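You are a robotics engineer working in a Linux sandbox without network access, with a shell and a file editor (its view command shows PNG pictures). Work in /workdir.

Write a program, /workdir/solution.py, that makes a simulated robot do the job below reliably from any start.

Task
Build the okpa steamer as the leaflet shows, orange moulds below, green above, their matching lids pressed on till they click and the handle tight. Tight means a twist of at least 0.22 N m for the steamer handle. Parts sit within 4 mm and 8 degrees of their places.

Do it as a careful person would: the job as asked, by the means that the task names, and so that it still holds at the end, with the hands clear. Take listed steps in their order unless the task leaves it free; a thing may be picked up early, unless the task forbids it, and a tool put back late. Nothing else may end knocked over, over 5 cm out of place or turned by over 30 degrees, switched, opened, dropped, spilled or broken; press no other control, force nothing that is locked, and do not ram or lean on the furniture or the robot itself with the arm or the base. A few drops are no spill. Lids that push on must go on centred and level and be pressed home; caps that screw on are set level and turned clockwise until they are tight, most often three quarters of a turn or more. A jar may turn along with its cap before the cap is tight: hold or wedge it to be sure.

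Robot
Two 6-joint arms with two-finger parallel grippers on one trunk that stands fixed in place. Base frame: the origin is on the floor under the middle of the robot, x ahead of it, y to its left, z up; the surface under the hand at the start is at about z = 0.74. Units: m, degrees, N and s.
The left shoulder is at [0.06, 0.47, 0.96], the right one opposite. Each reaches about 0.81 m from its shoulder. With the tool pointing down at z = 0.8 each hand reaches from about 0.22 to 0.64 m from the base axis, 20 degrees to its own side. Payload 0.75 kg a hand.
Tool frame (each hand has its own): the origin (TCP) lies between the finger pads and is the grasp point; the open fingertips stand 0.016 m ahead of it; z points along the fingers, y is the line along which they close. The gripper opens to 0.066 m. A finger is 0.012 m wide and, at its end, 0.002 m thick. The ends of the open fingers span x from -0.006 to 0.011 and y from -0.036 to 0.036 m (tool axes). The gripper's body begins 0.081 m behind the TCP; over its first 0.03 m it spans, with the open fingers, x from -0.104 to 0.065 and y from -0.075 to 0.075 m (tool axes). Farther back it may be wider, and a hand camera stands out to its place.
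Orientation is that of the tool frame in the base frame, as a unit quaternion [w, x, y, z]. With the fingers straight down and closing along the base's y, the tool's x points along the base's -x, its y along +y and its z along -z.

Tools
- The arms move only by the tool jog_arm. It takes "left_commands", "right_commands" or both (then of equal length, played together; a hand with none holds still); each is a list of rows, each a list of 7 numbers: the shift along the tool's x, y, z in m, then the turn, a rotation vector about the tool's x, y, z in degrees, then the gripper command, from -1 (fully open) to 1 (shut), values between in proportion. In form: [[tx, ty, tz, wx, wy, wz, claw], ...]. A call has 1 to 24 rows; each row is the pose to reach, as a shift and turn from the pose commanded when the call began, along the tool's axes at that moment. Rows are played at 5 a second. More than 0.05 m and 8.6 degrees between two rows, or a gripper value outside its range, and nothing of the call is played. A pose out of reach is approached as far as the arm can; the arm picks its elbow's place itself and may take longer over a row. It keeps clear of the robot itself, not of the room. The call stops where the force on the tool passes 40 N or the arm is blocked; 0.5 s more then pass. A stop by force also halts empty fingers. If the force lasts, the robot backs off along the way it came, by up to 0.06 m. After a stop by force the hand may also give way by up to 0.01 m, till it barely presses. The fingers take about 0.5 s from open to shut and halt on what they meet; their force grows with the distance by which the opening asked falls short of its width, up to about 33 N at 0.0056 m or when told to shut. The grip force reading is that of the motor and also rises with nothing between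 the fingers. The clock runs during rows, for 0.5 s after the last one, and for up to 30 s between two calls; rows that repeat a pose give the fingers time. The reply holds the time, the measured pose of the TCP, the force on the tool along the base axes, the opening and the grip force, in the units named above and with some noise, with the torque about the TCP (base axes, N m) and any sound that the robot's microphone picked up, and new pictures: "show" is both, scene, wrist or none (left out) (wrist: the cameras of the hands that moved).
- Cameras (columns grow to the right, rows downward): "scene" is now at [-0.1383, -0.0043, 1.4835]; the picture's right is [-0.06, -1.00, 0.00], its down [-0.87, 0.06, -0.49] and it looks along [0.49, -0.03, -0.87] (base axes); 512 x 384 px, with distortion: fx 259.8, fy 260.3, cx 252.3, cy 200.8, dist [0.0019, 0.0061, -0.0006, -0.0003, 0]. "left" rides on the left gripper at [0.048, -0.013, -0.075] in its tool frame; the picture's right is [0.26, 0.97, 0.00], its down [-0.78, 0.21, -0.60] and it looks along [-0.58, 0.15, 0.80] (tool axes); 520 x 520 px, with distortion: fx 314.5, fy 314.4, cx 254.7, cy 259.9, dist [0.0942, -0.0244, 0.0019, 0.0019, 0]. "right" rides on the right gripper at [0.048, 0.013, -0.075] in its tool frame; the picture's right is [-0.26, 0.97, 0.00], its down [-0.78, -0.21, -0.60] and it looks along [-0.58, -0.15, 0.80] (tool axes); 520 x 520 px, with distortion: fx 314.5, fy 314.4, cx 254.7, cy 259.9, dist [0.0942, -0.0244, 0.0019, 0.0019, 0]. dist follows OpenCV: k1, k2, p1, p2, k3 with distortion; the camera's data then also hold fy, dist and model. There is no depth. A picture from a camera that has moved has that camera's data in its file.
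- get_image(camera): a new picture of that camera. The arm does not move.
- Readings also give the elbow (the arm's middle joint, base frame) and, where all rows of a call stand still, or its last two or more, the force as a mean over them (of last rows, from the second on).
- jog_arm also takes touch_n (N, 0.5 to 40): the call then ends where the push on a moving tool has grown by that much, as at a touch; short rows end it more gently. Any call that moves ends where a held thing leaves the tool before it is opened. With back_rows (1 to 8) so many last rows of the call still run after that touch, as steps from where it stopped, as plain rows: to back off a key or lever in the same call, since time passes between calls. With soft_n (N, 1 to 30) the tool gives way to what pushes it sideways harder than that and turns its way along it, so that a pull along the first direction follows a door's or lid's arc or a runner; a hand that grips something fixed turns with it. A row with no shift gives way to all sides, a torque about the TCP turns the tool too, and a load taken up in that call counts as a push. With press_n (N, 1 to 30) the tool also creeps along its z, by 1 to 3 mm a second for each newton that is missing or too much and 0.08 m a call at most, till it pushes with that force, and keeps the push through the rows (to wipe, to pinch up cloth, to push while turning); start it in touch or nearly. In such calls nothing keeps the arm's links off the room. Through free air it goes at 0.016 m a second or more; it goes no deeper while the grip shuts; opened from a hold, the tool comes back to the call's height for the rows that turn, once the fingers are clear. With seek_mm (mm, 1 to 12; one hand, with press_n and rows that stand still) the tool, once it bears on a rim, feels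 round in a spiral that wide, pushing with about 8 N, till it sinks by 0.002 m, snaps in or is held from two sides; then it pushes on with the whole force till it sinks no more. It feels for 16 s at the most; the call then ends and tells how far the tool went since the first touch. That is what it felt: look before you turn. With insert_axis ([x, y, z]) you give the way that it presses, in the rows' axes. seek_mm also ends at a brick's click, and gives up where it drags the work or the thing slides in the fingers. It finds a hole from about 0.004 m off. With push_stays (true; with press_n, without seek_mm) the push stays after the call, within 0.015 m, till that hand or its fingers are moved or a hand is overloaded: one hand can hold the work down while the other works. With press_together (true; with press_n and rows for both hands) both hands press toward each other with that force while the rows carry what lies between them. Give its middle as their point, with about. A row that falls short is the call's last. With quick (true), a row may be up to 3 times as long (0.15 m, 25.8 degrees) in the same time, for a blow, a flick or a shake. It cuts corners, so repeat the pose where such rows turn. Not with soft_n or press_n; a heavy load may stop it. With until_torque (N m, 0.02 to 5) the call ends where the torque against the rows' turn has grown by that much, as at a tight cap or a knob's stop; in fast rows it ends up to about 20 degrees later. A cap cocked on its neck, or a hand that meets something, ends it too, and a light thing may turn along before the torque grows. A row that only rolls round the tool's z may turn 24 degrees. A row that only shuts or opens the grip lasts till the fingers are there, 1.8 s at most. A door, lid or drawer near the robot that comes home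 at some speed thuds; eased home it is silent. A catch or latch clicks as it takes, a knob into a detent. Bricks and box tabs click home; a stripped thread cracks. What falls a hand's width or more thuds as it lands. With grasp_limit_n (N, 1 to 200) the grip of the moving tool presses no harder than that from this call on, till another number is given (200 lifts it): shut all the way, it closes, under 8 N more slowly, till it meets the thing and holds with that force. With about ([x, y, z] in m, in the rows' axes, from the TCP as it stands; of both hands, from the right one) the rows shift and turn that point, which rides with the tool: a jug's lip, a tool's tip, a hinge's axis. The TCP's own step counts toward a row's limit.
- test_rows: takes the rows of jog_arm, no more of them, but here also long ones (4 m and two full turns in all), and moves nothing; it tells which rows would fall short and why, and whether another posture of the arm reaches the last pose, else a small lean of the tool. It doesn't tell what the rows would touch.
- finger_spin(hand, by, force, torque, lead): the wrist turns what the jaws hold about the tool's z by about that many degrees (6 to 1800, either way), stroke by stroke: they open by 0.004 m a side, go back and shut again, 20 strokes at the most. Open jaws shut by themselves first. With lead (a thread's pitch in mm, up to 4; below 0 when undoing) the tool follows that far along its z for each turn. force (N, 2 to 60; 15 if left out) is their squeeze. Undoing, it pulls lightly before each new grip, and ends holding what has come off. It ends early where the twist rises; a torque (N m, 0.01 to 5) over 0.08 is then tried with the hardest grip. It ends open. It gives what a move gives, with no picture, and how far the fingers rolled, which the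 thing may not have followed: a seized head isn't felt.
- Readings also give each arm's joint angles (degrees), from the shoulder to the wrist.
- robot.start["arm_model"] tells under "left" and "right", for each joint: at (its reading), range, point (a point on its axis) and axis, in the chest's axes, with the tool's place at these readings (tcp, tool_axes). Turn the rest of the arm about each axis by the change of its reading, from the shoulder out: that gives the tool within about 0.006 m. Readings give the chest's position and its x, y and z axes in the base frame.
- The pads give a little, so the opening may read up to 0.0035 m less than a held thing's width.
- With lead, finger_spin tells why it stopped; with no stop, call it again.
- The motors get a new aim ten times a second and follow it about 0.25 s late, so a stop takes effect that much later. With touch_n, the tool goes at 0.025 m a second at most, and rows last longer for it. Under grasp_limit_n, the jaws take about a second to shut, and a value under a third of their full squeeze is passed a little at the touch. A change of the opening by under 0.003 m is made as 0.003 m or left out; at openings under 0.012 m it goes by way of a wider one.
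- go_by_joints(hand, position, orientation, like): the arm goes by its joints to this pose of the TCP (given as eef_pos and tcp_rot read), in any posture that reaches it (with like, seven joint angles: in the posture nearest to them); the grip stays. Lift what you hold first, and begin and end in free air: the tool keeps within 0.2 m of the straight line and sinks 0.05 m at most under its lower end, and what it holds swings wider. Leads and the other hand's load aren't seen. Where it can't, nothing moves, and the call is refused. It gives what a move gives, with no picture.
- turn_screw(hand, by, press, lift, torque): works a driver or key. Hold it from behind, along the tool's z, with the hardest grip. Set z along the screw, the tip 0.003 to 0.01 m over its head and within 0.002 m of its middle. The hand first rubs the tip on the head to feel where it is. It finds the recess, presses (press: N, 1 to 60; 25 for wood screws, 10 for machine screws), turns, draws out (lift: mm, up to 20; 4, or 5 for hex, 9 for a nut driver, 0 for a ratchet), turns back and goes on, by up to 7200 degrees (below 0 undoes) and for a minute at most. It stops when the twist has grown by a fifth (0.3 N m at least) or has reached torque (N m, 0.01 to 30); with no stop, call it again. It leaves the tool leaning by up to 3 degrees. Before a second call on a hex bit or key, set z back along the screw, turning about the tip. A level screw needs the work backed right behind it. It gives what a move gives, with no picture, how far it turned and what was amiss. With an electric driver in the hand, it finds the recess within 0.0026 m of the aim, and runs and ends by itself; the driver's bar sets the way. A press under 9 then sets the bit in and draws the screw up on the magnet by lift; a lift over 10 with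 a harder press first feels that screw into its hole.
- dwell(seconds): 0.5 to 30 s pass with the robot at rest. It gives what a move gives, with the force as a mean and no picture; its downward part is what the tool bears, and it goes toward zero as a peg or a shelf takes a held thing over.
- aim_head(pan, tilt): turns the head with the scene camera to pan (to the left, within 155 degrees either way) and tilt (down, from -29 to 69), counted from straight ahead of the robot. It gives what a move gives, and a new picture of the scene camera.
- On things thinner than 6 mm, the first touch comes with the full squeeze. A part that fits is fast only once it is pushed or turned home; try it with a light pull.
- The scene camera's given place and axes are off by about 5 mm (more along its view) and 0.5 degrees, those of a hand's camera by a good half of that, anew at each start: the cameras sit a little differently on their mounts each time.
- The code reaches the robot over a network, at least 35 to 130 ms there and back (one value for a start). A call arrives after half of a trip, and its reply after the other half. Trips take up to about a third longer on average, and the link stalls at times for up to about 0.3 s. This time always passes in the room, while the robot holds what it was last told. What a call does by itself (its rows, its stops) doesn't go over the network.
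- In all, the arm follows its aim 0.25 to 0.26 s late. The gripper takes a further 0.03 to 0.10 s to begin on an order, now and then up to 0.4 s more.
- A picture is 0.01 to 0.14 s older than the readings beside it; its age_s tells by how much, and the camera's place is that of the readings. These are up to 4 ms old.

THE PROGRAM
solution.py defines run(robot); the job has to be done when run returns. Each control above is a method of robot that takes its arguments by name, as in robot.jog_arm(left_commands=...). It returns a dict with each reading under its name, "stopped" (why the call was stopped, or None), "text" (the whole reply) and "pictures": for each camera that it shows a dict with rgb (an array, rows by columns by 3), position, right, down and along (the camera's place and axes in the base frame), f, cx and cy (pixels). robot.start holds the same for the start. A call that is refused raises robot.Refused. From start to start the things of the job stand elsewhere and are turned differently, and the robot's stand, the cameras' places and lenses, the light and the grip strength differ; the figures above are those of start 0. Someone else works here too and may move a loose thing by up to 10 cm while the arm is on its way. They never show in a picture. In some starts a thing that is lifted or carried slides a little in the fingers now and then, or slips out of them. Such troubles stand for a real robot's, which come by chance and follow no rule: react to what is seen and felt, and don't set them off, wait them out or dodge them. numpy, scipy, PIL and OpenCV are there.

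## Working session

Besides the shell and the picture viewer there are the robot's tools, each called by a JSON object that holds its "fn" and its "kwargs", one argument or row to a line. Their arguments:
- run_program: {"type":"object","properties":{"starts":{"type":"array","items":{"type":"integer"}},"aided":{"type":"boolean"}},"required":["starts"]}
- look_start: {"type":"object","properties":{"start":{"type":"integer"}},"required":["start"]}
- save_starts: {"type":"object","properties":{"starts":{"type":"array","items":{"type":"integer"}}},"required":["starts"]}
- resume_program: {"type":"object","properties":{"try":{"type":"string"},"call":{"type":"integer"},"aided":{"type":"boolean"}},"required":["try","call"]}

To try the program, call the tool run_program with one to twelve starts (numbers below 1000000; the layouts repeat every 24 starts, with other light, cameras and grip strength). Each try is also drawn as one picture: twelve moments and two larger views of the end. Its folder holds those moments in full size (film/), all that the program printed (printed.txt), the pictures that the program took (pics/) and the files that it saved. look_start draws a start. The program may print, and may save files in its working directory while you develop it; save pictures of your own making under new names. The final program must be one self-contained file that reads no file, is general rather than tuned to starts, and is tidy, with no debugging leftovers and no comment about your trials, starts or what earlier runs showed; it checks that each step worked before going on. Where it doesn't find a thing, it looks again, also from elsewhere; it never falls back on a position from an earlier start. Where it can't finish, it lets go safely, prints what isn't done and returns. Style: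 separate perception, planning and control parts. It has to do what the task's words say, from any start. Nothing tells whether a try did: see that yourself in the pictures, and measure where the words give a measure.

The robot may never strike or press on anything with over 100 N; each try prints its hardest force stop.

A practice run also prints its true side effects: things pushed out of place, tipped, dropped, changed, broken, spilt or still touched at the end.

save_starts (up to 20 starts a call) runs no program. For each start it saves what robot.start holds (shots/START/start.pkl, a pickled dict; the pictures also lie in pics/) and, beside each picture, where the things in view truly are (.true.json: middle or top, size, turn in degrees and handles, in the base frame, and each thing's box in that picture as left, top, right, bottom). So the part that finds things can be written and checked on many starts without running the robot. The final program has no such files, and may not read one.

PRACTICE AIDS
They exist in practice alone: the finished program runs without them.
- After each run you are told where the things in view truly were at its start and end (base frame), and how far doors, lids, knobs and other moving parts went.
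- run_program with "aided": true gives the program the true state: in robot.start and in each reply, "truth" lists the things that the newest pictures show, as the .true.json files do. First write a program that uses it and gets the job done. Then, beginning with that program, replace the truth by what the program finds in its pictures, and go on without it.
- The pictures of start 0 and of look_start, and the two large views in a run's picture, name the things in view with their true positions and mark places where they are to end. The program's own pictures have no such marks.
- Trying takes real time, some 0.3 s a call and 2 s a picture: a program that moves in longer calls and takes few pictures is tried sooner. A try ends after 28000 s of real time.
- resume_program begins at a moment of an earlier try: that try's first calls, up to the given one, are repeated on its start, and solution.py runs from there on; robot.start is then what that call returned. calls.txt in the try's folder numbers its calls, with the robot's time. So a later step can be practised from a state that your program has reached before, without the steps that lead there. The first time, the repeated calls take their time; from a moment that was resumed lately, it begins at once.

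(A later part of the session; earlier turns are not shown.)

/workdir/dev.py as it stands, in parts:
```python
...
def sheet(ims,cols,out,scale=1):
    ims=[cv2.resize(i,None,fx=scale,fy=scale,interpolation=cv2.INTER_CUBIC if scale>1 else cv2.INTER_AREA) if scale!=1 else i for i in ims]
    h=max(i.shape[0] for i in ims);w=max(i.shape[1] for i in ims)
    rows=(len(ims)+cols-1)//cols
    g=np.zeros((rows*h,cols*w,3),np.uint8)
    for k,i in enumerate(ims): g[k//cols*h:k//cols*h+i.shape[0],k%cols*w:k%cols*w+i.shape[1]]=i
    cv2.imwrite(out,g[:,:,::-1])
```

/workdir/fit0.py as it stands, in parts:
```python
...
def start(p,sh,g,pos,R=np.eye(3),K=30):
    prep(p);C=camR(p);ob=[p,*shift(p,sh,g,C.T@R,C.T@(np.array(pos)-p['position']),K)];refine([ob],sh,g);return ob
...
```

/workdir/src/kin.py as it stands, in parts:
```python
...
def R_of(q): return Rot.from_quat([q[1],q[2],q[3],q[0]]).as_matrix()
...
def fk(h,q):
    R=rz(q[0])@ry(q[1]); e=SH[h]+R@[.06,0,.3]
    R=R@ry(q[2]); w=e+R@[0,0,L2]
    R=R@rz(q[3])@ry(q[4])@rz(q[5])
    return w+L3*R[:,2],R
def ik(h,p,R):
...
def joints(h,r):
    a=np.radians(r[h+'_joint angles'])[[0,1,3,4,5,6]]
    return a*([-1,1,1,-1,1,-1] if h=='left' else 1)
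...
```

View /workdir/tmp/a.png

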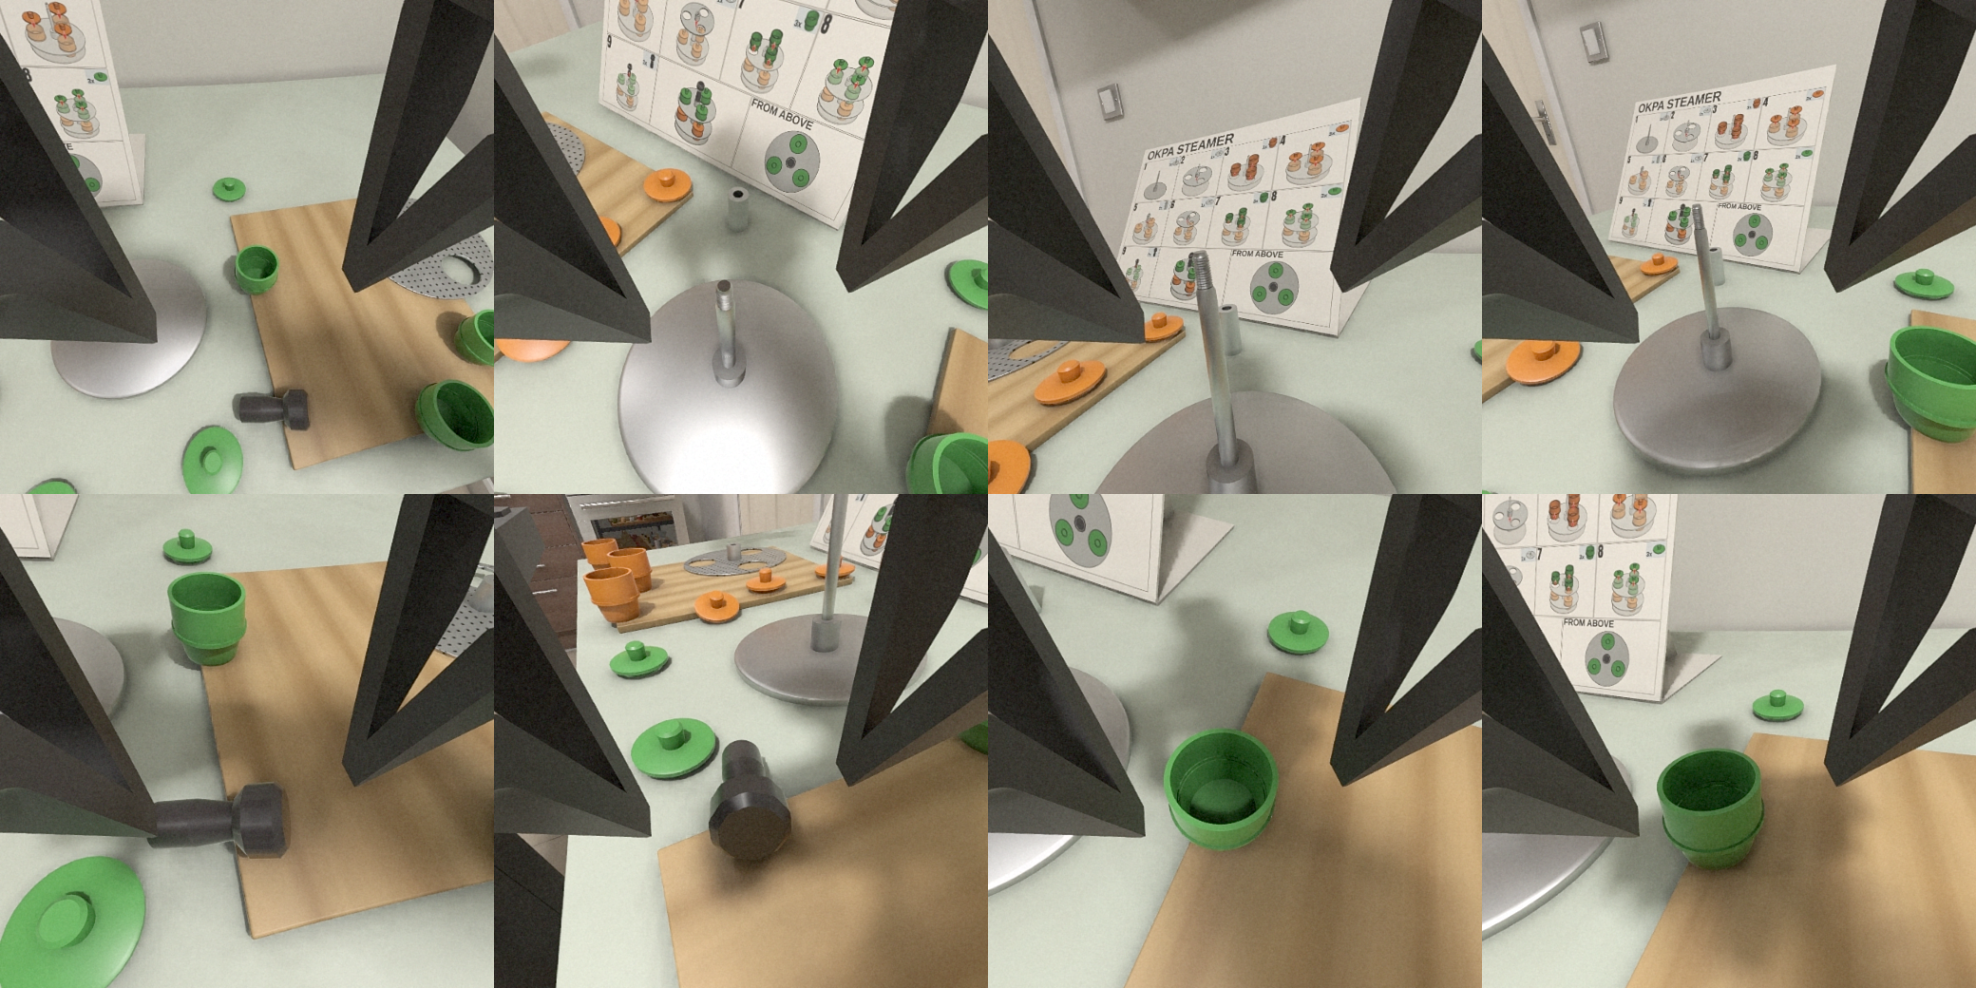

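```bash
cd /workdir && sed -n '/^def run/,$p' runs/007_start24/solution.py && python -c "
import pickle,numpy as np
L=pickle.load(open('runs/007_start24/exp1.pkl','rb'))
print(len(L),type(L[0]))
x=L[3]
print([type(a) for a in x])
r=[a for a in x if isinstance(a,dict)][0]
for k,v in r.items():
    if k!='pictures': print(k,repr(v))
"
```

```text
def run(robot):
    log=[]
    h='right'
    for p0,R0 in ((np.array([.47,-.03,.98]),lean(48,45)),(np.array([.36,-.3,.88]),lean(30,0))):
        r=robot.go_by_joints(hand=h,position=list(p0),orientation=q_of(R0))
        p,R=p0.copy(),R0.copy()
        def rec(tag,r):
            r={k:v for k,v in r.items() if k!='pictures'}
            log.append((tag,p.copy(),R.copy(),r))
        rec('go',r)
        def step(d,n=1,hold=0,**kw):
            nonlocal p
            rows=[list(R.T@np.array(d)*min(1,(k+1)/n))+[0,0,0,-1] for k in range(n+hold)]
            r=robot.jog_arm(right_commands=rows,**kw); p=p+d; rec('step',r)
        step([0,0,0]); step([0,0,0],1,5)
        for ax in range(3):
            for sg,n in ((1,8),(-1,16),(1,8)):
                for k in range(n):
                    d=np.zeros(3);d[ax]=sg*.002; step(d)
        for d in ([0,0,.04],[0,0,-.04],[.03,0,0],[-.03,0,0],[0,.03,0],[0,-.03,0]):
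            step(np.array(d),3); step([0,0,0]); r=robot.dwell(seconds=2); rec('dwell',r)
        print(r['text'])
    pickle.dump(log,open('exp1.pkl','wb'))
234 <class 'tuple'>
[<class 'str'>, <class 'numpy.ndarray'>, <class 'numpy.ndarray'>, <class 'dict'>]
stopped None
text "time_s: 5.2\nleft_eef_pos: [0.3276, 0.1331, 1.0459]\nleft_tcp_rot: [-0.007, 0.003, 1.0, 0.008]\nleft_ft_force: [-1.4, 1.0, -0.7]\nleft_ft_torque: [-0.01, 0.01, 0.03]\nleft_grip_width: 0.0661\nleft_grip_force: 0.0\nleft_joint angles: [51.5, 14.9, 0.0, 73.0, 0.0, 93.3, 51.2]\nleft_elbow: [0.144, 0.365, 1.2349]\nright_eef_pos: [0.4671, -0.0297, 0.9702]\nright_tcp_rot: [0.34, -0.377, 0.848, 0.153]\nright_ft_force: [-3.8, -1.6, 1.2]\nright_ft_torque: [-0.04, 0.06, -0.02]\nright_grip_width: 0.0661\nright_grip_force: 0.0\nright_joint angles: [46.9, 24.2, 0.0, 84.2, 2.0, 28.0, -2.6]\nright_elbow: [0.1808, -0.3409, 1.2088]\nright joints allow a turn about the tool's z of: [180.0, -170.0]\nchest position: [0.0, 0.0001, 0.9599]\nchest axes: [[1.0, 0.0, 0.0], [0.0, 1.0, 0.0], [0.0, 0.0, 1.0]]\nhead pan, tilt: [-4.6, 53.9]"
time_s 5.2
left_eef_pos [0.3276, 0.1331, 1.0459]
left_tcp_rot [-0.007, 0.003, 1.0, 0.008]
left_ft_force [-1.4, 1.0, -0.7]
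left_ft_torque [-0.01, 0.01, 0.03]
left_grip_width 0.0661
left_grip_force 0.0
left_joint angles [51.5, 14.9, 0.0, 73.0, 0.0, 93.3, 51.2]
left_elbow [0.144, 0.365, 1.2349]
right_eef_pos [0.4671, -0.0297, 0.9702]
right_tcp_rot [0.34, -0.377, 0.848, 0.153]
right_ft_force [-3.8, -1.6, 1.2]
right_ft_torque [-0.04, 0.06, -0.02]
right_grip_width 0.0661
right_grip_force 0.0
right_joint angles [46.9, 24.2, 0.0, 84.2, 2.0, 28.0, -2.6]
right_elbow [0.1808, -0.3409, 1.2088]
right joints allow a turn about the tool's z of [180.0, -170.0]
chest position [0.0, 0.0001, 0.9599]
chest axes [[1.0, 0.0, 0.0], [0.0, 1.0, 0.0], [0.0, 0.0, 1.0]]
head pan, tilt [-4.6, 53.9]
```

```bash
cd /workdir && cat > t1.py <<'E'
import sys; sys.path.insert(0,'src')
import pickle,numpy as np
from kin import *
np.set_printoptions(precision=2,suppress=True,linewidth=220)
L=pickle.load(open('runs/007_start24/exp1.pkl','rb'))
h='right'
def jac(h,q):
    p,R=fk(h,q);J=[]
    for e in np.eye(6)*1e-6:
        p2,R2=fk(h,q+e);J.append(np.r_[p2-p,Rot.from_matrix(R2@R.T).as_rotvec()]/1e-6)
    return np.array(J).T
def fuse(h,r):
    q0=joints(h,r);J=jac(h,q0);p,R=fk(h,q0)
    e=np.r_[r[h+'_eef_pos']-p,Rot.from_matrix(R_of(r[h+'_tcp_rot'])@R.T).as_rotvec()]
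    W=np.r_[[1/6e-5]*3,[1/6e-4]*3];A=np.r_[J*W[:,None],np.eye(6)/6e-4];b=np.r_[e*W,np.zeros(6)]
    x=np.linalg.lstsq(A,b,rcond=None)[0]
    return q0+x,x,e-J@x
E=[];T=[];X=[]
for i,(tag,p,R,r) in enumerate(L):
    qc=ik(h,p,R);q,x,res=fuse(h,r);tau=jac(h,q).T@np.r_[r[h+'_ft_force'],r[h+'_ft_torque']]
    E.append(q-qc);T.append(tau);X.append(np.r_[np.degrees(x),res[:3]*1e3,np.degrees(res[3:])])
    if i<36 or 98<i<117: print(i,tag,r['time_s'],np.degrees(qc),np.degrees(q-qc),tau)
E=np.array(E);T=np.array(T);print(np.mean(X,0),np.std(X,0))
for sl in(slice(0,117),slice(117,None)):
  for j in range(6):
    k=np.polyfit(E[sl,j],T[sl,j],1);print(j,k,np.degrees(-k[1]/k[0]),np.std(T[sl,j]-np.polyval(k,E[sl,j])))
s=pickle.load(open('shots/0/start.pkl','rb'))
print({k:v for k,v in s['pictures']['left'].items() if k!='rgb'});print(s['arm_model']['left']); print([k for k in s])
E
python t1.py
```

```text
0 go 2.0 [46.72 23.34 84.18  1.96 27.51 -2.64] [ 0.38  0.49  0.09 -0.03  0.54  0.57] [ 0.36 -2.19 -1.83  0.23 -0.6   0.17]
1 step 2.7 [46.72 23.34 84.18  1.96 27.51 -2.64] [ 0.39  0.53  0.08 -0.06  0.56  0.46] [ 0.34 -2.03 -1.26  0.17 -0.31  0.11]
2 step 4.5 [46.72 23.34 84.18  1.96 27.51 -2.64] [ 0.35  0.57  0.11 -0.06  0.54  0.45] [ 0.58 -1.74 -1.43  0.19 -0.42  0.1 ]
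3 step 5.2 [46.54 23.59 83.76  2.22 27.67 -3.  ] [ 0.38  0.47  0.54 -0.18  0.34  0.47] [ 1.   -0.69  0.46  0.18  0.46  0.03]
4 step 6.0 [46.36 23.85 83.35  2.48 27.84 -3.36] [ 0.35  0.47  0.94 -0.15  0.22  0.4 ] [0.56 0.25 2.43 0.1  1.31 0.04]
5 step 6.7 [46.18 24.11 82.92  2.74 28.01 -3.71] [ 0.35  0.33  1.18 -0.12  0.22  0.41] [1.41 0.38 2.79 0.26 1.53 0.07]
6 step 7.5 [46.   24.37 82.5   2.99 28.18 -4.05] [ 0.37  0.4   1.19 -0.18  0.17  0.46] [0.55 0.64 3.02 0.08 1.62 0.03]
7 step 8.2 [45.83 24.64 82.07  3.24 28.35 -4.39] [ 0.38  0.41  1.03 -0.21  0.31  0.5 ] [0.74 0.15 2.59 0.11 1.46 0.04]
8 step 9.0 [45.65 24.9  81.64  3.48 28.53 -4.72] [ 0.3   0.35  1.16 -0.08  0.24  0.33] [0.5  0.47 2.92 0.1  1.61 0.06]
9 step 9.7 [45.48 25.17 81.2   3.72 28.7  -5.04] [ 0.34  0.5   1.08 -0.1   0.22  0.36] [1.01 0.73 3.09 0.16 1.68 0.04]
10 step 10.5 [45.3  25.44 80.76  3.95 28.89 -5.37] [ 0.4   0.26  1.42 -0.22  0.12  0.49] [0.58 0.61 3.01 0.09 1.66 0.04]
11 step 11.2 [45.48 25.17 81.2   3.72 28.7  -5.04] [0.21 0.55 0.93 0.01 0.33 0.17] [-0.09  0.08  2.28  0.02  1.31  0.07]
12 step 12.0 [45.65 24.9  81.64  3.48 28.53 -4.72] [ 0.04  0.83  0.49  0.02  0.49 -0.09] [-0.15 -0.22  0.46 -0.08  0.35 -0.05]
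13 step 12.7 [45.83 24.64 82.07  3.24 28.35 -4.39] [-0.14  1.13 -0.    0.1   0.66 -0.2 ] [-0.4  -0.77 -1.54 -0.1  -0.68 -0.07]
14 step 13.5 [46.   24.37 82.5   2.99 28.18 -4.05] [-0.29  1.39 -0.15  0.15  0.65 -0.23] [-0.56 -0.76 -2.27 -0.1  -1.13 -0.05]
15 step 14.2 [46.18 24.11 82.92  2.74 28.01 -3.71] [-0.39  1.68 -0.21  0.11  0.69 -0.16] [-0.33 -0.32 -2.19 -0.08 -1.18 -0.06]
16 step 15.0 [46.36 23.85 83.35  2.48 27.84 -3.36] [-0.42  1.94  0.04  0.15  0.49 -0.24] [-1.05 -0.09 -2.67 -0.17 -1.5  -0.03]
17 step 15.7 [46.54 23.59 83.76  2.22 27.67 -3.  ] [-0.35  2.15  0.    0.01  0.51 -0.07] [-0.97  0.78 -2.49 -0.14 -1.55 -0.  ]
18 step 16.5 [46.72 23.34 84.18  1.96 27.51 -2.64] [-0.34  2.17 -0.04 -0.06  0.51 -0.04] [-1.04  0.28 -2.78 -0.16 -1.63 -0.02]
19 step 17.2 [46.9  23.08 84.59  1.69 27.35 -2.28] [-0.38  2.12  0.07  0.04  0.38 -0.12] [-0.28  0.51 -2.48 -0.08 -1.49 -0.06]
20 step 18.0 [47.09 22.83 84.99  1.42 27.19 -1.91] [-0.37  2.12 -0.11  0.05  0.55 -0.16] [-0.6   0.63 -2.63 -0.12 -1.58 -0.04]
21 step 18.7 [47.27 22.57 85.4   1.14 27.04 -1.53] [-0.29  2.21 -0.21 -0.02  0.62 -0.03] [-1.01  0.92 -2.55 -0.16 -1.58 -0.02]
22 step 19.5 [47.45 22.32 85.8   0.85 26.88 -1.15] [-0.3   2.12  0.03 -0.01  0.47  0.09] [-1.07  0.36 -3.09 -0.21 -1.79 -0.06]
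23 step 20.2 [47.64 22.07 86.19  0.56 26.73 -0.76] [-0.38  2.18 -0.02  0.1   0.5  -0.15] [-0.15  0.83 -2.67 -0.04 -1.62 -0.03]
24 step 21.0 [47.83 21.83 86.59  0.27 26.59 -0.36] [-0.43  2.28 -0.32  0.16  0.63 -0.24] [-0.25  0.56 -2.61 -0.11 -1.56 -0.07]
25 step 21.7 [48.02 21.58 86.98 -0.03 26.44  0.04] [-0.38  2.14 -0.26  0.02  0.68 -0.14] [-1.28  1.32 -2.11 -0.25 -1.42 -0.06]
26 step 22.5 [48.21 21.34 87.36 -0.33 26.3   0.44] [-0.31  2.25 -0.32 -0.07  0.73 -0.01] [-0.4   0.58 -2.71 -0.11 -1.61 -0.05]
27 step 23.2 [48.02 21.58 86.98 -0.03 26.44  0.04] [-0.11  1.99  0.09 -0.18  0.57  0.35] [ 0.36  1.45 -1.47  0.03 -1.06  0.  ]
28 step 24.0 [47.83 21.83 86.59  0.27 26.59 -0.36] [ 0.07  1.73  0.47 -0.37  0.47  0.66] [-0.02  1.32  1.    0.02  0.25  0.05]
29 step 24.7 [47.64 22.07 86.19  0.56 26.73 -0.76] [ 0.27  1.45  0.51 -0.22  0.48  0.51] [1.02 1.6  2.31 0.21 1.   0.06]
30 step 25.5 [47.45 22.32 85.8   0.85 26.88 -1.15] [ 0.43  1.2   0.78 -0.19  0.45  0.5 ] [1.06 1.7  2.54 0.19 1.11 0.05]
31 step 26.2 [47.27 22.57 85.4   1.14 27.04 -1.53] [ 0.4   0.98  0.73 -0.12  0.39  0.43] [0.65 0.97 2.49 0.11 1.21 0.02]
32 step 27.0 [47.09 22.83 84.99  1.42 27.19 -1.91] [ 0.33  0.7   0.8  -0.06  0.35  0.34] [0.4  0.33 2.09 0.06 1.11 0.01]
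33 step 27.7 [46.9  23.08 84.59  1.69 27.35 -2.28] [ 0.45  0.45  0.89 -0.25  0.4   0.5 ] [0.29 0.64 3.   0.08 1.55 0.06]
34 step 28.5 [46.72 23.34 84.18  1.96 27.51 -2.64] [ 0.3   0.49  0.92 -0.07  0.32  0.27] [0.31 0.5  3.01 0.03 1.61 0.01]
35 step 29.2 [46.89 23.61 83.74  1.69 27.67 -2.28] [ 0.11  0.65  0.72  0.13  0.35 -0.07] [-0.04  0.38  2.72 -0.01  1.46  0.  ]
99 step 77.6 [46.72 21.39 79.37  1.61 34.26 -2.23] [-0.14  1.85  1.01 -0.07  0.33  0.04] [-0.34  3.16  1.93 -0.13  0.44 -0.06]
100 step 78.3 [46.72 21.39 79.37  1.61 34.26 -2.23] [-0.12  1.83  0.99 -0.14  0.4   0.14] [-0.04  3.11  2.04 -0.04  0.5  -0.04]
101 dwell 80.9 [46.72 21.39 79.37  1.61 34.26 -2.23] [-0.09  1.75  0.92 -0.13  0.39  0.16] [-0.39  1.86  0.94 -0.1   0.1  -0.02]
102 step 82.0 [46.72 23.34 84.18  1.96 27.51 -2.64] [-0.14  0.54 -0.07 -0.35  0.7   0.66] [ 0.27 -1.36 -1.19  0.03 -0.37 -0.01]
103 step 82.8 [46.72 23.34 84.18  1.96 27.51 -2.64] [-0.13  0.55  0.02 -0.34  0.53  0.66] [-0.03 -2.21 -1.74  0.   -0.51  0.02]
104 dwell 85.3 [46.72 23.34 84.18  1.96 27.51 -2.64] [-0.06  0.61  0.02 -0.33  0.5   0.68] [-0.04 -1.48 -1.08 -0.   -0.28  0.01]
105 step 86.5 [44.12 27.38 77.57  5.46 30.23 -7.46] [ 0.36  0.53  1.17 -0.32  0.11  0.69] [1.18 0.25 2.73 0.19 1.6  0.06]
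106 step 87.2 [44.12 27.38 77.57  5.46 30.23 -7.46] [ 0.36  0.59  1.08 -0.32  0.14  0.69] [ 0.36  0.35  2.79 -0.01  1.59 -0.01]
107 dwell 89.7 [44.12 27.38 77.57  5.46 30.23 -7.46] [ 0.33  0.62  0.99 -0.28  0.12  0.65] [0.33 0.54 2.81 0.   1.6  0.02]
108 step 91.0 [46.72 23.34 84.18  1.96 27.51 -2.64] [-0.22  2.19 -0.05 -0.03  0.52  0.07] [-1.28  0.69 -2.65 -0.21 -1.64 -0.03]
109 step 91.7 [46.72 23.34 84.18  1.96 27.51 -2.64] [-0.21  2.05  0.12 -0.13  0.42  0.04] [-0.39  0.86 -2.21 -0.05 -1.38 -0.01]
110 dwell 94.2 [46.72 23.34 84.18  1.96 27.51 -2.64] [-0.2   1.94  0.21 -0.13  0.43  0.05] [-0.2   0.07 -2.46 -0.04 -1.39 -0.03]
111 step 95.4 [49.16 27.62 77.17 -1.64 30.23  2.24] [-0.24  0.53  1.05  0.03  0.25 -0.06] [-0.37 -0.06  2.61 -0.06  1.59 -0.01]
112 step 96.1 [49.16 27.62 77.17 -1.64 30.23  2.24] [-0.23  0.57  0.92 -0.04  0.34  0.01] [-0.47  0.3   2.95 -0.1   1.73 -0.06]
113 dwell 98.7 [49.16 27.62 77.17 -1.64 30.23  2.24] [-0.2   0.62  0.83 -0.05  0.3  -0.02] [-0.49  0.41  2.64 -0.08  1.53 -0.02]
114 step 99.8 [46.72 23.34 84.18  1.96 27.51 -2.64] [ 0.28  2.01 -0.12 -0.26  0.74  0.46] [ 0.47  0.68 -2.64  0.1  -1.61  0.02]
115 step 100.6 [46.72 23.34 84.18  1.96 27.51 -2.64] [ 0.27  1.94  0.09 -0.12  0.58  0.37] [ 0.71  0.81 -2.62  0.12 -1.61  0.01]
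116 dwell 103.1 [46.72 23.34 84.18  1.96 27.51 -2.64] [ 0.25  1.87  0.18 -0.14  0.52  0.35] [ 0.19  0.94 -1.98  0.07 -1.28  0.03]
[-0.   -0.09  0.06  0.02  0.03  0.02 -0.07 -0.05  0.02  0.04 -0.03 -0.01] [0.03 0.03 0.03 0.02 0.02 0.02 0.03 0.04 0.02 0.04 0.04 0.03]
0 [83.59  0.01] -0.007515835914764484 0.3532850472278684
1 [46.57 -0.7 ] 0.8587138293570503 1.0270727605635719
2 [249.82  -1.79] 0.40981226715445407 0.8749067244820211
3 [-28.42  -0.06] -0.11806455558179907 0.09944293493296937
4 [-300.13    2.3 ] 0.4388719801815229 0.8182716725485909
5 [ 7.54 -0.03] 0.22233414916008298 0.03236996827703675
0 [44.09 -0.02] 0.028535634667166816 0.17650874042824088
1 [29.22 -0.17] 0.3391689556794292 0.6814833584699291
2 [246.84  -1.86] 0.4313485053840165 0.6813590287485848
3 [26.3  -0.02] 0.05150207533704665 0.21302589150823578
4 [-243.64   -0.15] -0.03561429513377707 0.8411004822764029
5 [17.82 -0.02] 0.056184803684703695 0.03421613870021531
{'position': array([0.23, 0.08, 1.14]), 'right': array([-0.25,  0.97,  0.02]), 'down': array([0.78, 0.19, 0.59]), 'along': array([ 0.57,  0.17, -0.81]), 'f': 314.5, 'cx': 254.7, 'cy': 259.9, 'fy': 314.4, 'dist': array([ 0.09, -0.02,  0.  ,  0.  ,  0.  ]), 'model': 'radial', 'age_s': 0.105}
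{'at': [60.43, 16.2, 0.0, 68.0, 0.05, 97.05, 60.11], 'range': [[-175.0, 175.0], [-104.0, 70.0], [0.0, 0.0], [2.0, 178.0], [-175.0, 175.0], [-105.0, 126.0], [-175.0, 175.0]], 'point': [[0.06, 0.47, -0.048], [0.06, 0.47, 0.0], [0.06, 0.47, 0.0], [0.1295, 0.3475, 0.2715], [0.2277, 0.1744, 0.2917], [0.2768, 0.0879, 0.3018], [0.2756, 0.0898, 0.1971]], 'axis': [[0.0, 0.0, -1.0], [0.8697, 0.4935, 0.0], [0.0, 0.0, 0.0], [0.8697, 0.4935, 0.0], [-0.491, 0.8653, -0.1011], [0.8698, 0.4934, -0.0009], [0.0116, -0.0185, 0.9998]], 'slides': [False, False, False, False, False, False, False], 'tcp': [0.2746, 0.0916, 0.1021], 'tool_axes': [[-0.9999, 0.0047, 0.0109], [0.0049, 0.9998, 0.0185], [-0.0108, 0.0185, -0.9998]]}
['stopped', 'text', 'time_s', 'left_eef_pos', 'left_tcp_rot', 'left_ft_force', 'left_ft_torque', 'left_grip_width', 'left_grip_force', 'left_joint angles', 'left_elbow', 'right_eef_pos', 'right_tcp_rot', 'right_ft_force', 'right_ft_torque', 'right_grip_width', 'right_grip_force', 'right_joint angles', 'right_elbow', 'chest position', 'chest axes', 'head pan, tilt', 'pictures', 'arm_model']
```

```bash
cd /workdir && cat > t2.py <<'E'
import json,numpy as np,glob
SH={'L':np.array([.06,.47]),'R':np.array([.06,-.47])}
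for i in range(24):
    T=json.load(open(f'shots/{i}/pics/000_scene.true.json'))['things']
    f=[t for t in T if 'foot' in t['name']][0];c=np.array(f['centre'][:2])
    d=lambda p,h:np.linalg.norm(np.array(p[:2])-SH[h])
    s=f"{i:2d} n{len(T)} foot({c[0]:.2f},{c[1]:+.2f}) z{f['foot_top_z'][0]} L{d(c,'L'):.2f} R{d(c,'R'):.2f} |"
    for nm in('tier','orange','green','tube'):
        s+=' '+nm[0]+nm[1]+':'+' '.join(f"{d(t['centre'],'L')*100:.0f}/{d(t['centre'],'R')*100:.0f}" for t in T if nm in t['name'])
    print(s)
E
python t2.py
```

```text
 0 n16 foot(0.46,-0.05) z0.74 L0.65 R0.58 | ti:47/91 104/43 or:24/88 33/77 39/66 63/81 53/75 50/67 gr:95/28 85/25 79/49 64/42 50/54 90/66 tu:69/74
 1 n16 foot(0.52,+0.10) z0.74 L0.59 R0.73 | ti:49/111 94/58 or:34/113 30/98 41/83 56/101 62/95 34/76 gr:92/36 71/37 62/47 67/57 44/69 53/57 tu:69/90
 2 n16 foot(0.52,+0.01) z0.74 L0.65 R0.66 | ti:52/93 100/56 or:41/109 52/59 35/78 64/86 57/80 59/53 gr:91/31 102/36 70/41 82/73 79/60 72/52 tu:48/63
 3 n16 foot(0.51,+0.07) z0.74 L0.60 R0.71 | ti:45/106 88/51 or:24/105 27/87 58/87 52/54 31/80 44/64 gr:97/27 77/35 69/41 80/66 60/46 71/53 tu:47/89
 4 n16 foot(0.56,+0.06) z0.74 L0.64 R0.73 | ti:50/99 95/56 or:39/73 36/111 30/99 64/91 53/85 44/79 gr:92/32 77/34 66/40 51/63 73/60 86/41 tu:33/87
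 5 n16 foot(0.49,+0.03) z0.74 L0.62 R0.66 | ti:49/103 102/62 or:27/97 48/60 33/83 63/85 54/82 47/77 gr:96/31 85/37 73/38 82/59 60/47 77/50 tu:35/101
 6 n16 foot(0.47,-0.02) z0.74 L0.64 R0.61 | ti:44/94 99/40 or:26/92 29/80 34/71 62/82 51/72 55/51 gr:100/23 78/44 63/43 85/56 76/36 85/69 tu:46/59
 7 n16 foot(0.51,+0.01) z0.74 L0.64 R0.65 | ti:50/95 99/55 or:44/65 40/79 51/73 65/87 82/73 52/58 gr:95/25 104/36 59/51 88/67 77/57 82/34 tu:41/105
 8 n16 foot(0.53,+0.14) z0.74 L0.57 R0.76 | ti:35/110 92/55 or:30/83 31/94 41/85 63/96 53/94 50/64 gr:91/33 68/55 68/45 77/74 81/39 58/53 tu:49/101
 9 n16 foot(0.52,+0.01) z0.74 L0.65 R0.66 | ti:50/102 98/55 or:31/98 31/85 41/72 72/84 54/82 50/74 gr:94/32 53/58 82/39 87/67 80/57 75/48 tu:35/72
10 n16 foot(0.51,+0.04) z0.74 L0.62 R0.68 | ti:44/105 88/51 or:27/101 26/86 33/75 58/85 44/66 46/78 gr:90/29 56/48 59/54 79/61 71/54 76/36 tu:48/57
11 n16 foot(0.56,+0.02) z0.74 L0.67 R0.70 | ti:53/102 98/57 or:25/92 35/91 34/79 59/91 44/70 51/60 gr:94/38 81/37 74/43 57/51 90/71 76/52 tu:68/91
12 n16 foot(0.46,+0.06) z0.74 L0.57 R0.66 | ti:48/99 95/48 or:27/101 30/88 31/79 55/88 42/75 44/62 gr:88/30 72/32 63/43 76/73 74/60 55/51 tu:65/81
13 n16 foot(0.49,+0.02) z0.74 L0.63 R0.65 | ti:50/95 100/55 or:40/108 36/86 44/76 62/87 54/82 60/47 gr:101/31 81/33 92/37 88/73 76/57 72/43 tu:46/64
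14 n16 foot(0.52,+0.03) z0.74 L0.64 R0.68 | ti:49/99 102/57 or:27/96 33/84 55/79 65/88 49/64 40/72 gr:87/32 57/52 91/40 82/71 79/36 73/52 tu:29/81
15 n16 foot(0.54,-0.04) z0.74 L0.70 R0.65 | ti:51/97 98/50 or:28/92 33/76 53/61 64/83 57/78 50/73 gr:63/51 93/25 73/36 98/69 84/53 78/46 tu:50/56
16 n16 foot(0.50,-0.03) z0.74 L0.67 R0.62 | ti:43/96 103/52 or:23/96 28/84 63/42 62/82 56/52 42/64 gr:94/34 105/31 74/33 85/57 77/43 91/70 tu:46/69
17 n16 foot(0.53,-0.15) z0.74 L0.77 R0.57 | ti:57/84 118/58 or:40/67 69/45 37/85 69/71 48/70 54/54 gr:91/38 92/49 102/36 98/66 80/33 112/71 tu:32/77
18 n16 foot(0.56,+0.09) z0.74 L0.63 R0.75 | ti:50/103 95/54 or:43/119 25/91 36/78 63/93 45/85 42/68 gr:79/41 72/36 86/30 81/65 72/61 66/49 tu:50/89
19 n16 foot(0.53,+0.00) z0.74 L0.66 R0.67 | ti:51/95 93/51 or:26/98 32/89 35/78 68/85 49/76 41/68 gr:95/28 78/37 54/60 83/66 75/48 62/51 tu:39/89
20 n16 foot(0.47,+0.01) z0.74 L0.61 R0.63 | ti:46/95 90/38 or:49/72 40/109 31/81 57/82 47/59 54/50 gr:105/33 63/42 93/55 90/73 81/58 73/50 tu:69/79
21 n16 foot(0.51,-0.02) z0.74 L0.67 R0.64 | ti:51/96 101/56 or:27/100 46/76 51/61 66/85 56/82 38/75 gr:84/33 104/31 71/37 81/58 62/47 75/48 tu:29/81
22 n16 foot(0.47,+0.13) z0.74 L0.54 R0.73 | ti:45/110 89/57 or:28/107 27/89 34/77 62/85 57/93 45/62 gr:93/26 70/36 54/53 77/68 65/57 39/71 tu:22/106
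23 n16 foot(0.51,+0.03) z0.74 L0.63 R0.67 | ti:51/100 100/52 or:25/92 41/71 49/61 64/91 54/82 35/95 gr:103/32 83/29 73/43 98/73 61/51 79/60 tu:39/86
```

```bash
cd /workdir && df -h . | tail -1 && cat runs/008_start30/calls.txt | head -12 && ls runs/008_start30/pics | head -12 && sed -n '/^def run/,$p' runs/008_start30/solution.py && python - <<'E'
import pickle
for i in range(0,24):
    s=pickle.load(open(f'/workdir/shots/{i}/start.pkl','rb'));p=s['pictures']['scene'];w=s['pictures']['left']
    print(i,p['rgb'].shape,p['f'],p['cx'],p['position'].round(2),s['head pan, tilt'],w['f'],w['cx'],w['cy'],w['dist'][:2],s['pictures']['right']['f'],s['chest position'])
E
```

```text
/dev/vda        252G  1.9G   80G   3% /
1 1.9 s go_by_joints
2 3.5 s go_by_joints
3 4.6 s aim_head
4 8.8 s jog_arm
5 12.8 s jog_arm
6 15.6 s jog_arm
7 19.0 s jog_arm
8 22.2 s jog_arm
9 23.2 s jog_arm
10 24.4 s jog_arm
11 25.3 s jog_arm
12 26.5 s jog_arm
000_left.json
000_left.png
000_right.json
000_right.png
000_scene.json
000_scene.png
003_scene.json
003_scene.png
004_left.json
004_left.png
005_left.json
005_left.png
def run(robot):
    rng=np.random.default_rng(1)
    log=[];cmd={};last={}
    T=robot.start['truth'];s=robot.start
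    foot=[t for t in T if t['name']=='steamer foot'][0]['centre']
    cam={}
    for h in SH:
        R=R_of(s[h+'_tcp_rot']);p=np.array(s[h+'_eef_pos']);c=s['pictures'][h]
        cam[h]=R.T@(c['position']-p)
    def move(h,q,show='none',tag='',extra=0):
        q0=cmd[h];p0,R0=fk(h,q0);p1,R1=fk(h,q)
        n=int(max(np.linalg.norm(p1-p0)/.03,np.degrees(abs(q-q0).max())/5,Rot.from_matrix(R0.T@R1).magnitude()/np.radians(5)))+1
        way=[q0+(q-q0)*(k+1)/n for k in range(n)]+[q]*extra
        while way:
            part,way=way[:24],way[24:];p0,R0=fk(h,cmd[h]);rows=[]
            for w in part:
                p,R=fk(h,w);rows.append([*(R0.T@(p-p0)),*np.degrees(Rot.from_matrix(R0.T@R).as_rotvec()),-1])
            r=robot.jog_arm(**{h+'_commands':rows},show='none' if way else show);cmd[h]=part[-1]
            if r['stopped']: print('stopped',r['stopped'])
        log.append((h,tag,q.copy(),r))
    home={}
    for h,sg in (('left',1),('right',-1)):
        p,R=np.array([.33,.40*sg,1.02]),lean(-15*sg,15)
        robot.go_by_joints(hand=h,position=list(p),orientation=q_of(R));cmd[h]=home[h]=ik(h,p,R)
    r=robot.aim_head(pan=0,tilt=50);log.append(('scene','',None,r))
    for h,sg in (('left',1),('right',-1)):
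        tier=[t for t in T if t['name']=='steamer tier' and t['centre'][1]*sg>0][0]['centre']
        k=0
        while k<22:
            tg=np.array([foot,tier][k%2]);tg[2]=.77;tg[:2]+=rng.normal(0,.02,2)
            v=tg-SH[h];R=lean(np.degrees(np.arctan2(v[1],v[0]))+rng.uniform(-70,70),rng.uniform(-15,45))@rz(rng.normal(0,.15))
            d=np.array([-.45,-.12*-sg,.88]);p=tg-R@(cam[h]+d*rng.uniform(.2,.36));q=ik(h,p,R)
            if q is None or q[2]<.45 or abs(q[3])>1.7 or q[4]<.3 or q[4]>2.1 or abs(q[5])>2.6 or p[0]>.6 or p[0]<.15: continue
            way=[fk(h,cmd[h]+(q-cmd[h])*t)[0] for t in np.linspace(0,1,12)]
            if any(w[2]<(.945 if np.linalg.norm(w[:2]-foot[:2])<.2 else .87) or w[0]>.62 for w in way): continue
            move(h,q,'wrist','pose',1);k+=1
            if k in(5,10):
                for j in range(6):
                    for sn in(1,-1):
                        d=np.zeros(6);d[j]=sn*np.radians(4 if j<3 else 8)
                        if j in(1,2) and sn>0: d[j]*=.7
                        move(h,q+d,'none','away');move(h,q,'wrist',f'back{j}{sn:+d}',1)
        move(h,home[h])
    pickle.dump((T,log),open('cal.pkl','wb'))
0 (384, 512, 3) 259.8 252.3 [-0.14 -0.    1.48] [-3.6, 60.7] 314.5 254.7 259.9 [ 0.0942 -0.0244] 314.5 [-0.0001, 0.0001, 0.9599]
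1 (384, 512, 3) 198.1 252.3 [-0.12  0.01  1.51] [5.1, 44.5] 314.5 254.7 259.9 [ 0.0942 -0.0244] 314.5 [0.0, -0.0001, 0.96]
2 (384, 512, 3) 224.1 252.3 [-0.13 -0.    1.5 ] [-0.8, 49.1] 314.5 254.7 259.9 [ 0.0942 -0.0244] 314.5 [0.0001, 0.0, 0.96]
3 (384, 512, 3) 197.7 252.3 [-0.12  0.01  1.51] [9.5, 44.7] 314.5 254.7 259.9 [ 0.0942 -0.0244] 314.5 [0.0, 0.0, 0.9599]
4 (384, 512, 3) 212.8 252.3 [-0.13  0.01  1.49] [3.9, 53.5] 314.5 254.7 259.9 [ 0.0942 -0.0244] 314.5 [0.0, -0.0001, 0.96]
5 (384, 512, 3) 275.3 252.3 [-0.13  0.    1.5 ] [0.1, 48.0] 314.5 254.7 259.9 [ 0.0942 -0.0244] 314.5 [-0.0001, 0.0002, 0.96]
6 (384, 512, 3) 260.1 252.3 [-0.13 -0.01  1.5 ] [-3.9, 50.8] 314.5 254.7 259.9 [ 0.0942 -0.0244] 314.5 [0.0, 0.0, 0.9601]
7 (384, 512, 3) 241.3 252.3 [-0.12 -0.01  1.51] [-6.6, 41.9] 314.5 254.7 259.9 [ 0.0942 -0.0244] 314.5 [0.0001, 0.0001, 0.96]
8 (384, 512, 3) 218.2 252.3 [-0.14  0.    1.49] [1.2, 58.6] 314.5 254.7 259.9 [ 0.0942 -0.0244] 314.5 [-0.0002, -0.0002, 0.96]
9 (384, 512, 3) 265.1 252.3 [-0.12  0.    1.51] [0.8, 43.4] 314.5 254.7 259.9 [ 0.0942 -0.0244] 314.5 [-0.0002, 0.0002, 0.96]
10 (384, 512, 3) 213.5 252.3 [-0.13  0.01  1.5 ] [4.3, 47.2] 314.5 254.7 259.9 [ 0.0942 -0.0244] 314.5 [-0.0, 0.0, 0.9601]
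11 (384, 512, 3) 212.2 252.3 [-0.13 -0.01  1.49] [-4.2, 54.3] 314.5 254.7 259.9 [ 0.0942 -0.0244] 314.5 [-0.0, -0.0001, 0.9599]
12 (384, 512, 3) 198.9 252.3 [-0.13 -0.    1.5 ] [-1.3, 51.7] 314.5 254.7 259.9 [ 0.0942 -0.0244] 314.5 [0.0001, 0.0001, 0.9599]
13 (384, 512, 3) 272.7 252.3 [-0.13 -0.    1.5 ] [-1.4, 49.0] 314.5 254.7 259.9 [ 0.0942 -0.0244] 314.5 [0.0, 0.0, 0.9601]
14 (384, 512, 3) 220.8 252.3 [-0.13  0.01  1.5 ] [3.9, 52.3] 314.5 254.7 259.9 [ 0.0942 -0.0244] 314.5 [0.0, 0.0002, 0.9601]
15 (384, 512, 3) 256.5 252.3 [-0.12 -0.01  1.51] [-5.3, 45.6] 314.5 254.7 259.9 [ 0.0942 -0.0244] 314.5 [-0.0001, -0.0002, 0.9601]
16 (384, 512, 3) 212.4 252.3 [-0.13 -0.01  1.5 ] [-4.3, 52.2] 314.5 254.7 259.9 [ 0.0942 -0.0244] 314.5 [0.0001, 0.0001, 0.9601]
17 (384, 512, 3) 257.8 252.3 [-0.14 -0.02  1.49] [-12.8, 56.2] 314.5 254.7 259.9 [ 0.0942 -0.0244] 314.5 [0.0, 0.0001, 0.9601]
18 (384, 512, 3) 212.2 252.3 [-0.13 -0.    1.49] [-3.4, 55.8] 314.5 254.7 259.9 [ 0.0942 -0.0244] 314.5 [0.0002, 0.0001, 0.96]
19 (384, 512, 3) 222.6 252.3 [-0.13 -0.    1.49] [-2.5, 55.2] 314.5 254.7 259.9 [ 0.0942 -0.0244] 314.5 [0.0001, 0.0001, 0.9601]
20 (384, 512, 3) 249.5 252.3 [-0.13 -0.    1.49] [-0.9, 56.6] 314.5 254.7 259.9 [ 0.0942 -0.0244] 314.5 [0.0002, 0.0001, 0.9602]
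21 (384, 512, 3) 198.9 252.3 [-0.13  0.    1.49] [0.3, 53.3] 314.5 254.7 259.9 [ 0.0942 -0.0244] 314.5 [-0.0001, -0.0001, 0.9602]
22 (384, 512, 3) 214.4 252.3 [-0.13  0.01  1.49] [10.0, 55.5] 314.5 254.7 259.9 [ 0.0942 -0.0244] 314.5 [-0.0001, -0.0001, 0.9602]
23 (384, 512, 3) 250.0 252.3 [-0.13 -0.01  1.49] [-4.6, 56.6] 314.5 254.7 259.9 [ 0.0942 -0.0244] 314.5 [-0.0, 0.0, 0.9599]
```

```bash
cd /workdir && python -c "
from dev import *
L=pickle.load(open('runs/009_start40/grip.pkl','rb'))
ims=[L[k][1]['pictures']['left']['rgb'][::-1,::-1] for k in range(9,15)]+[L[k][2]['rgb'][::-1,::-1] for k in (0,2,3,4,5,7)]
ims=[(255*(i/255.)**.6).astype(np.uint8) for i in ims]
sheet(ims,6,'tmp/a.png',.63)
"
```

```text
(no output)
```

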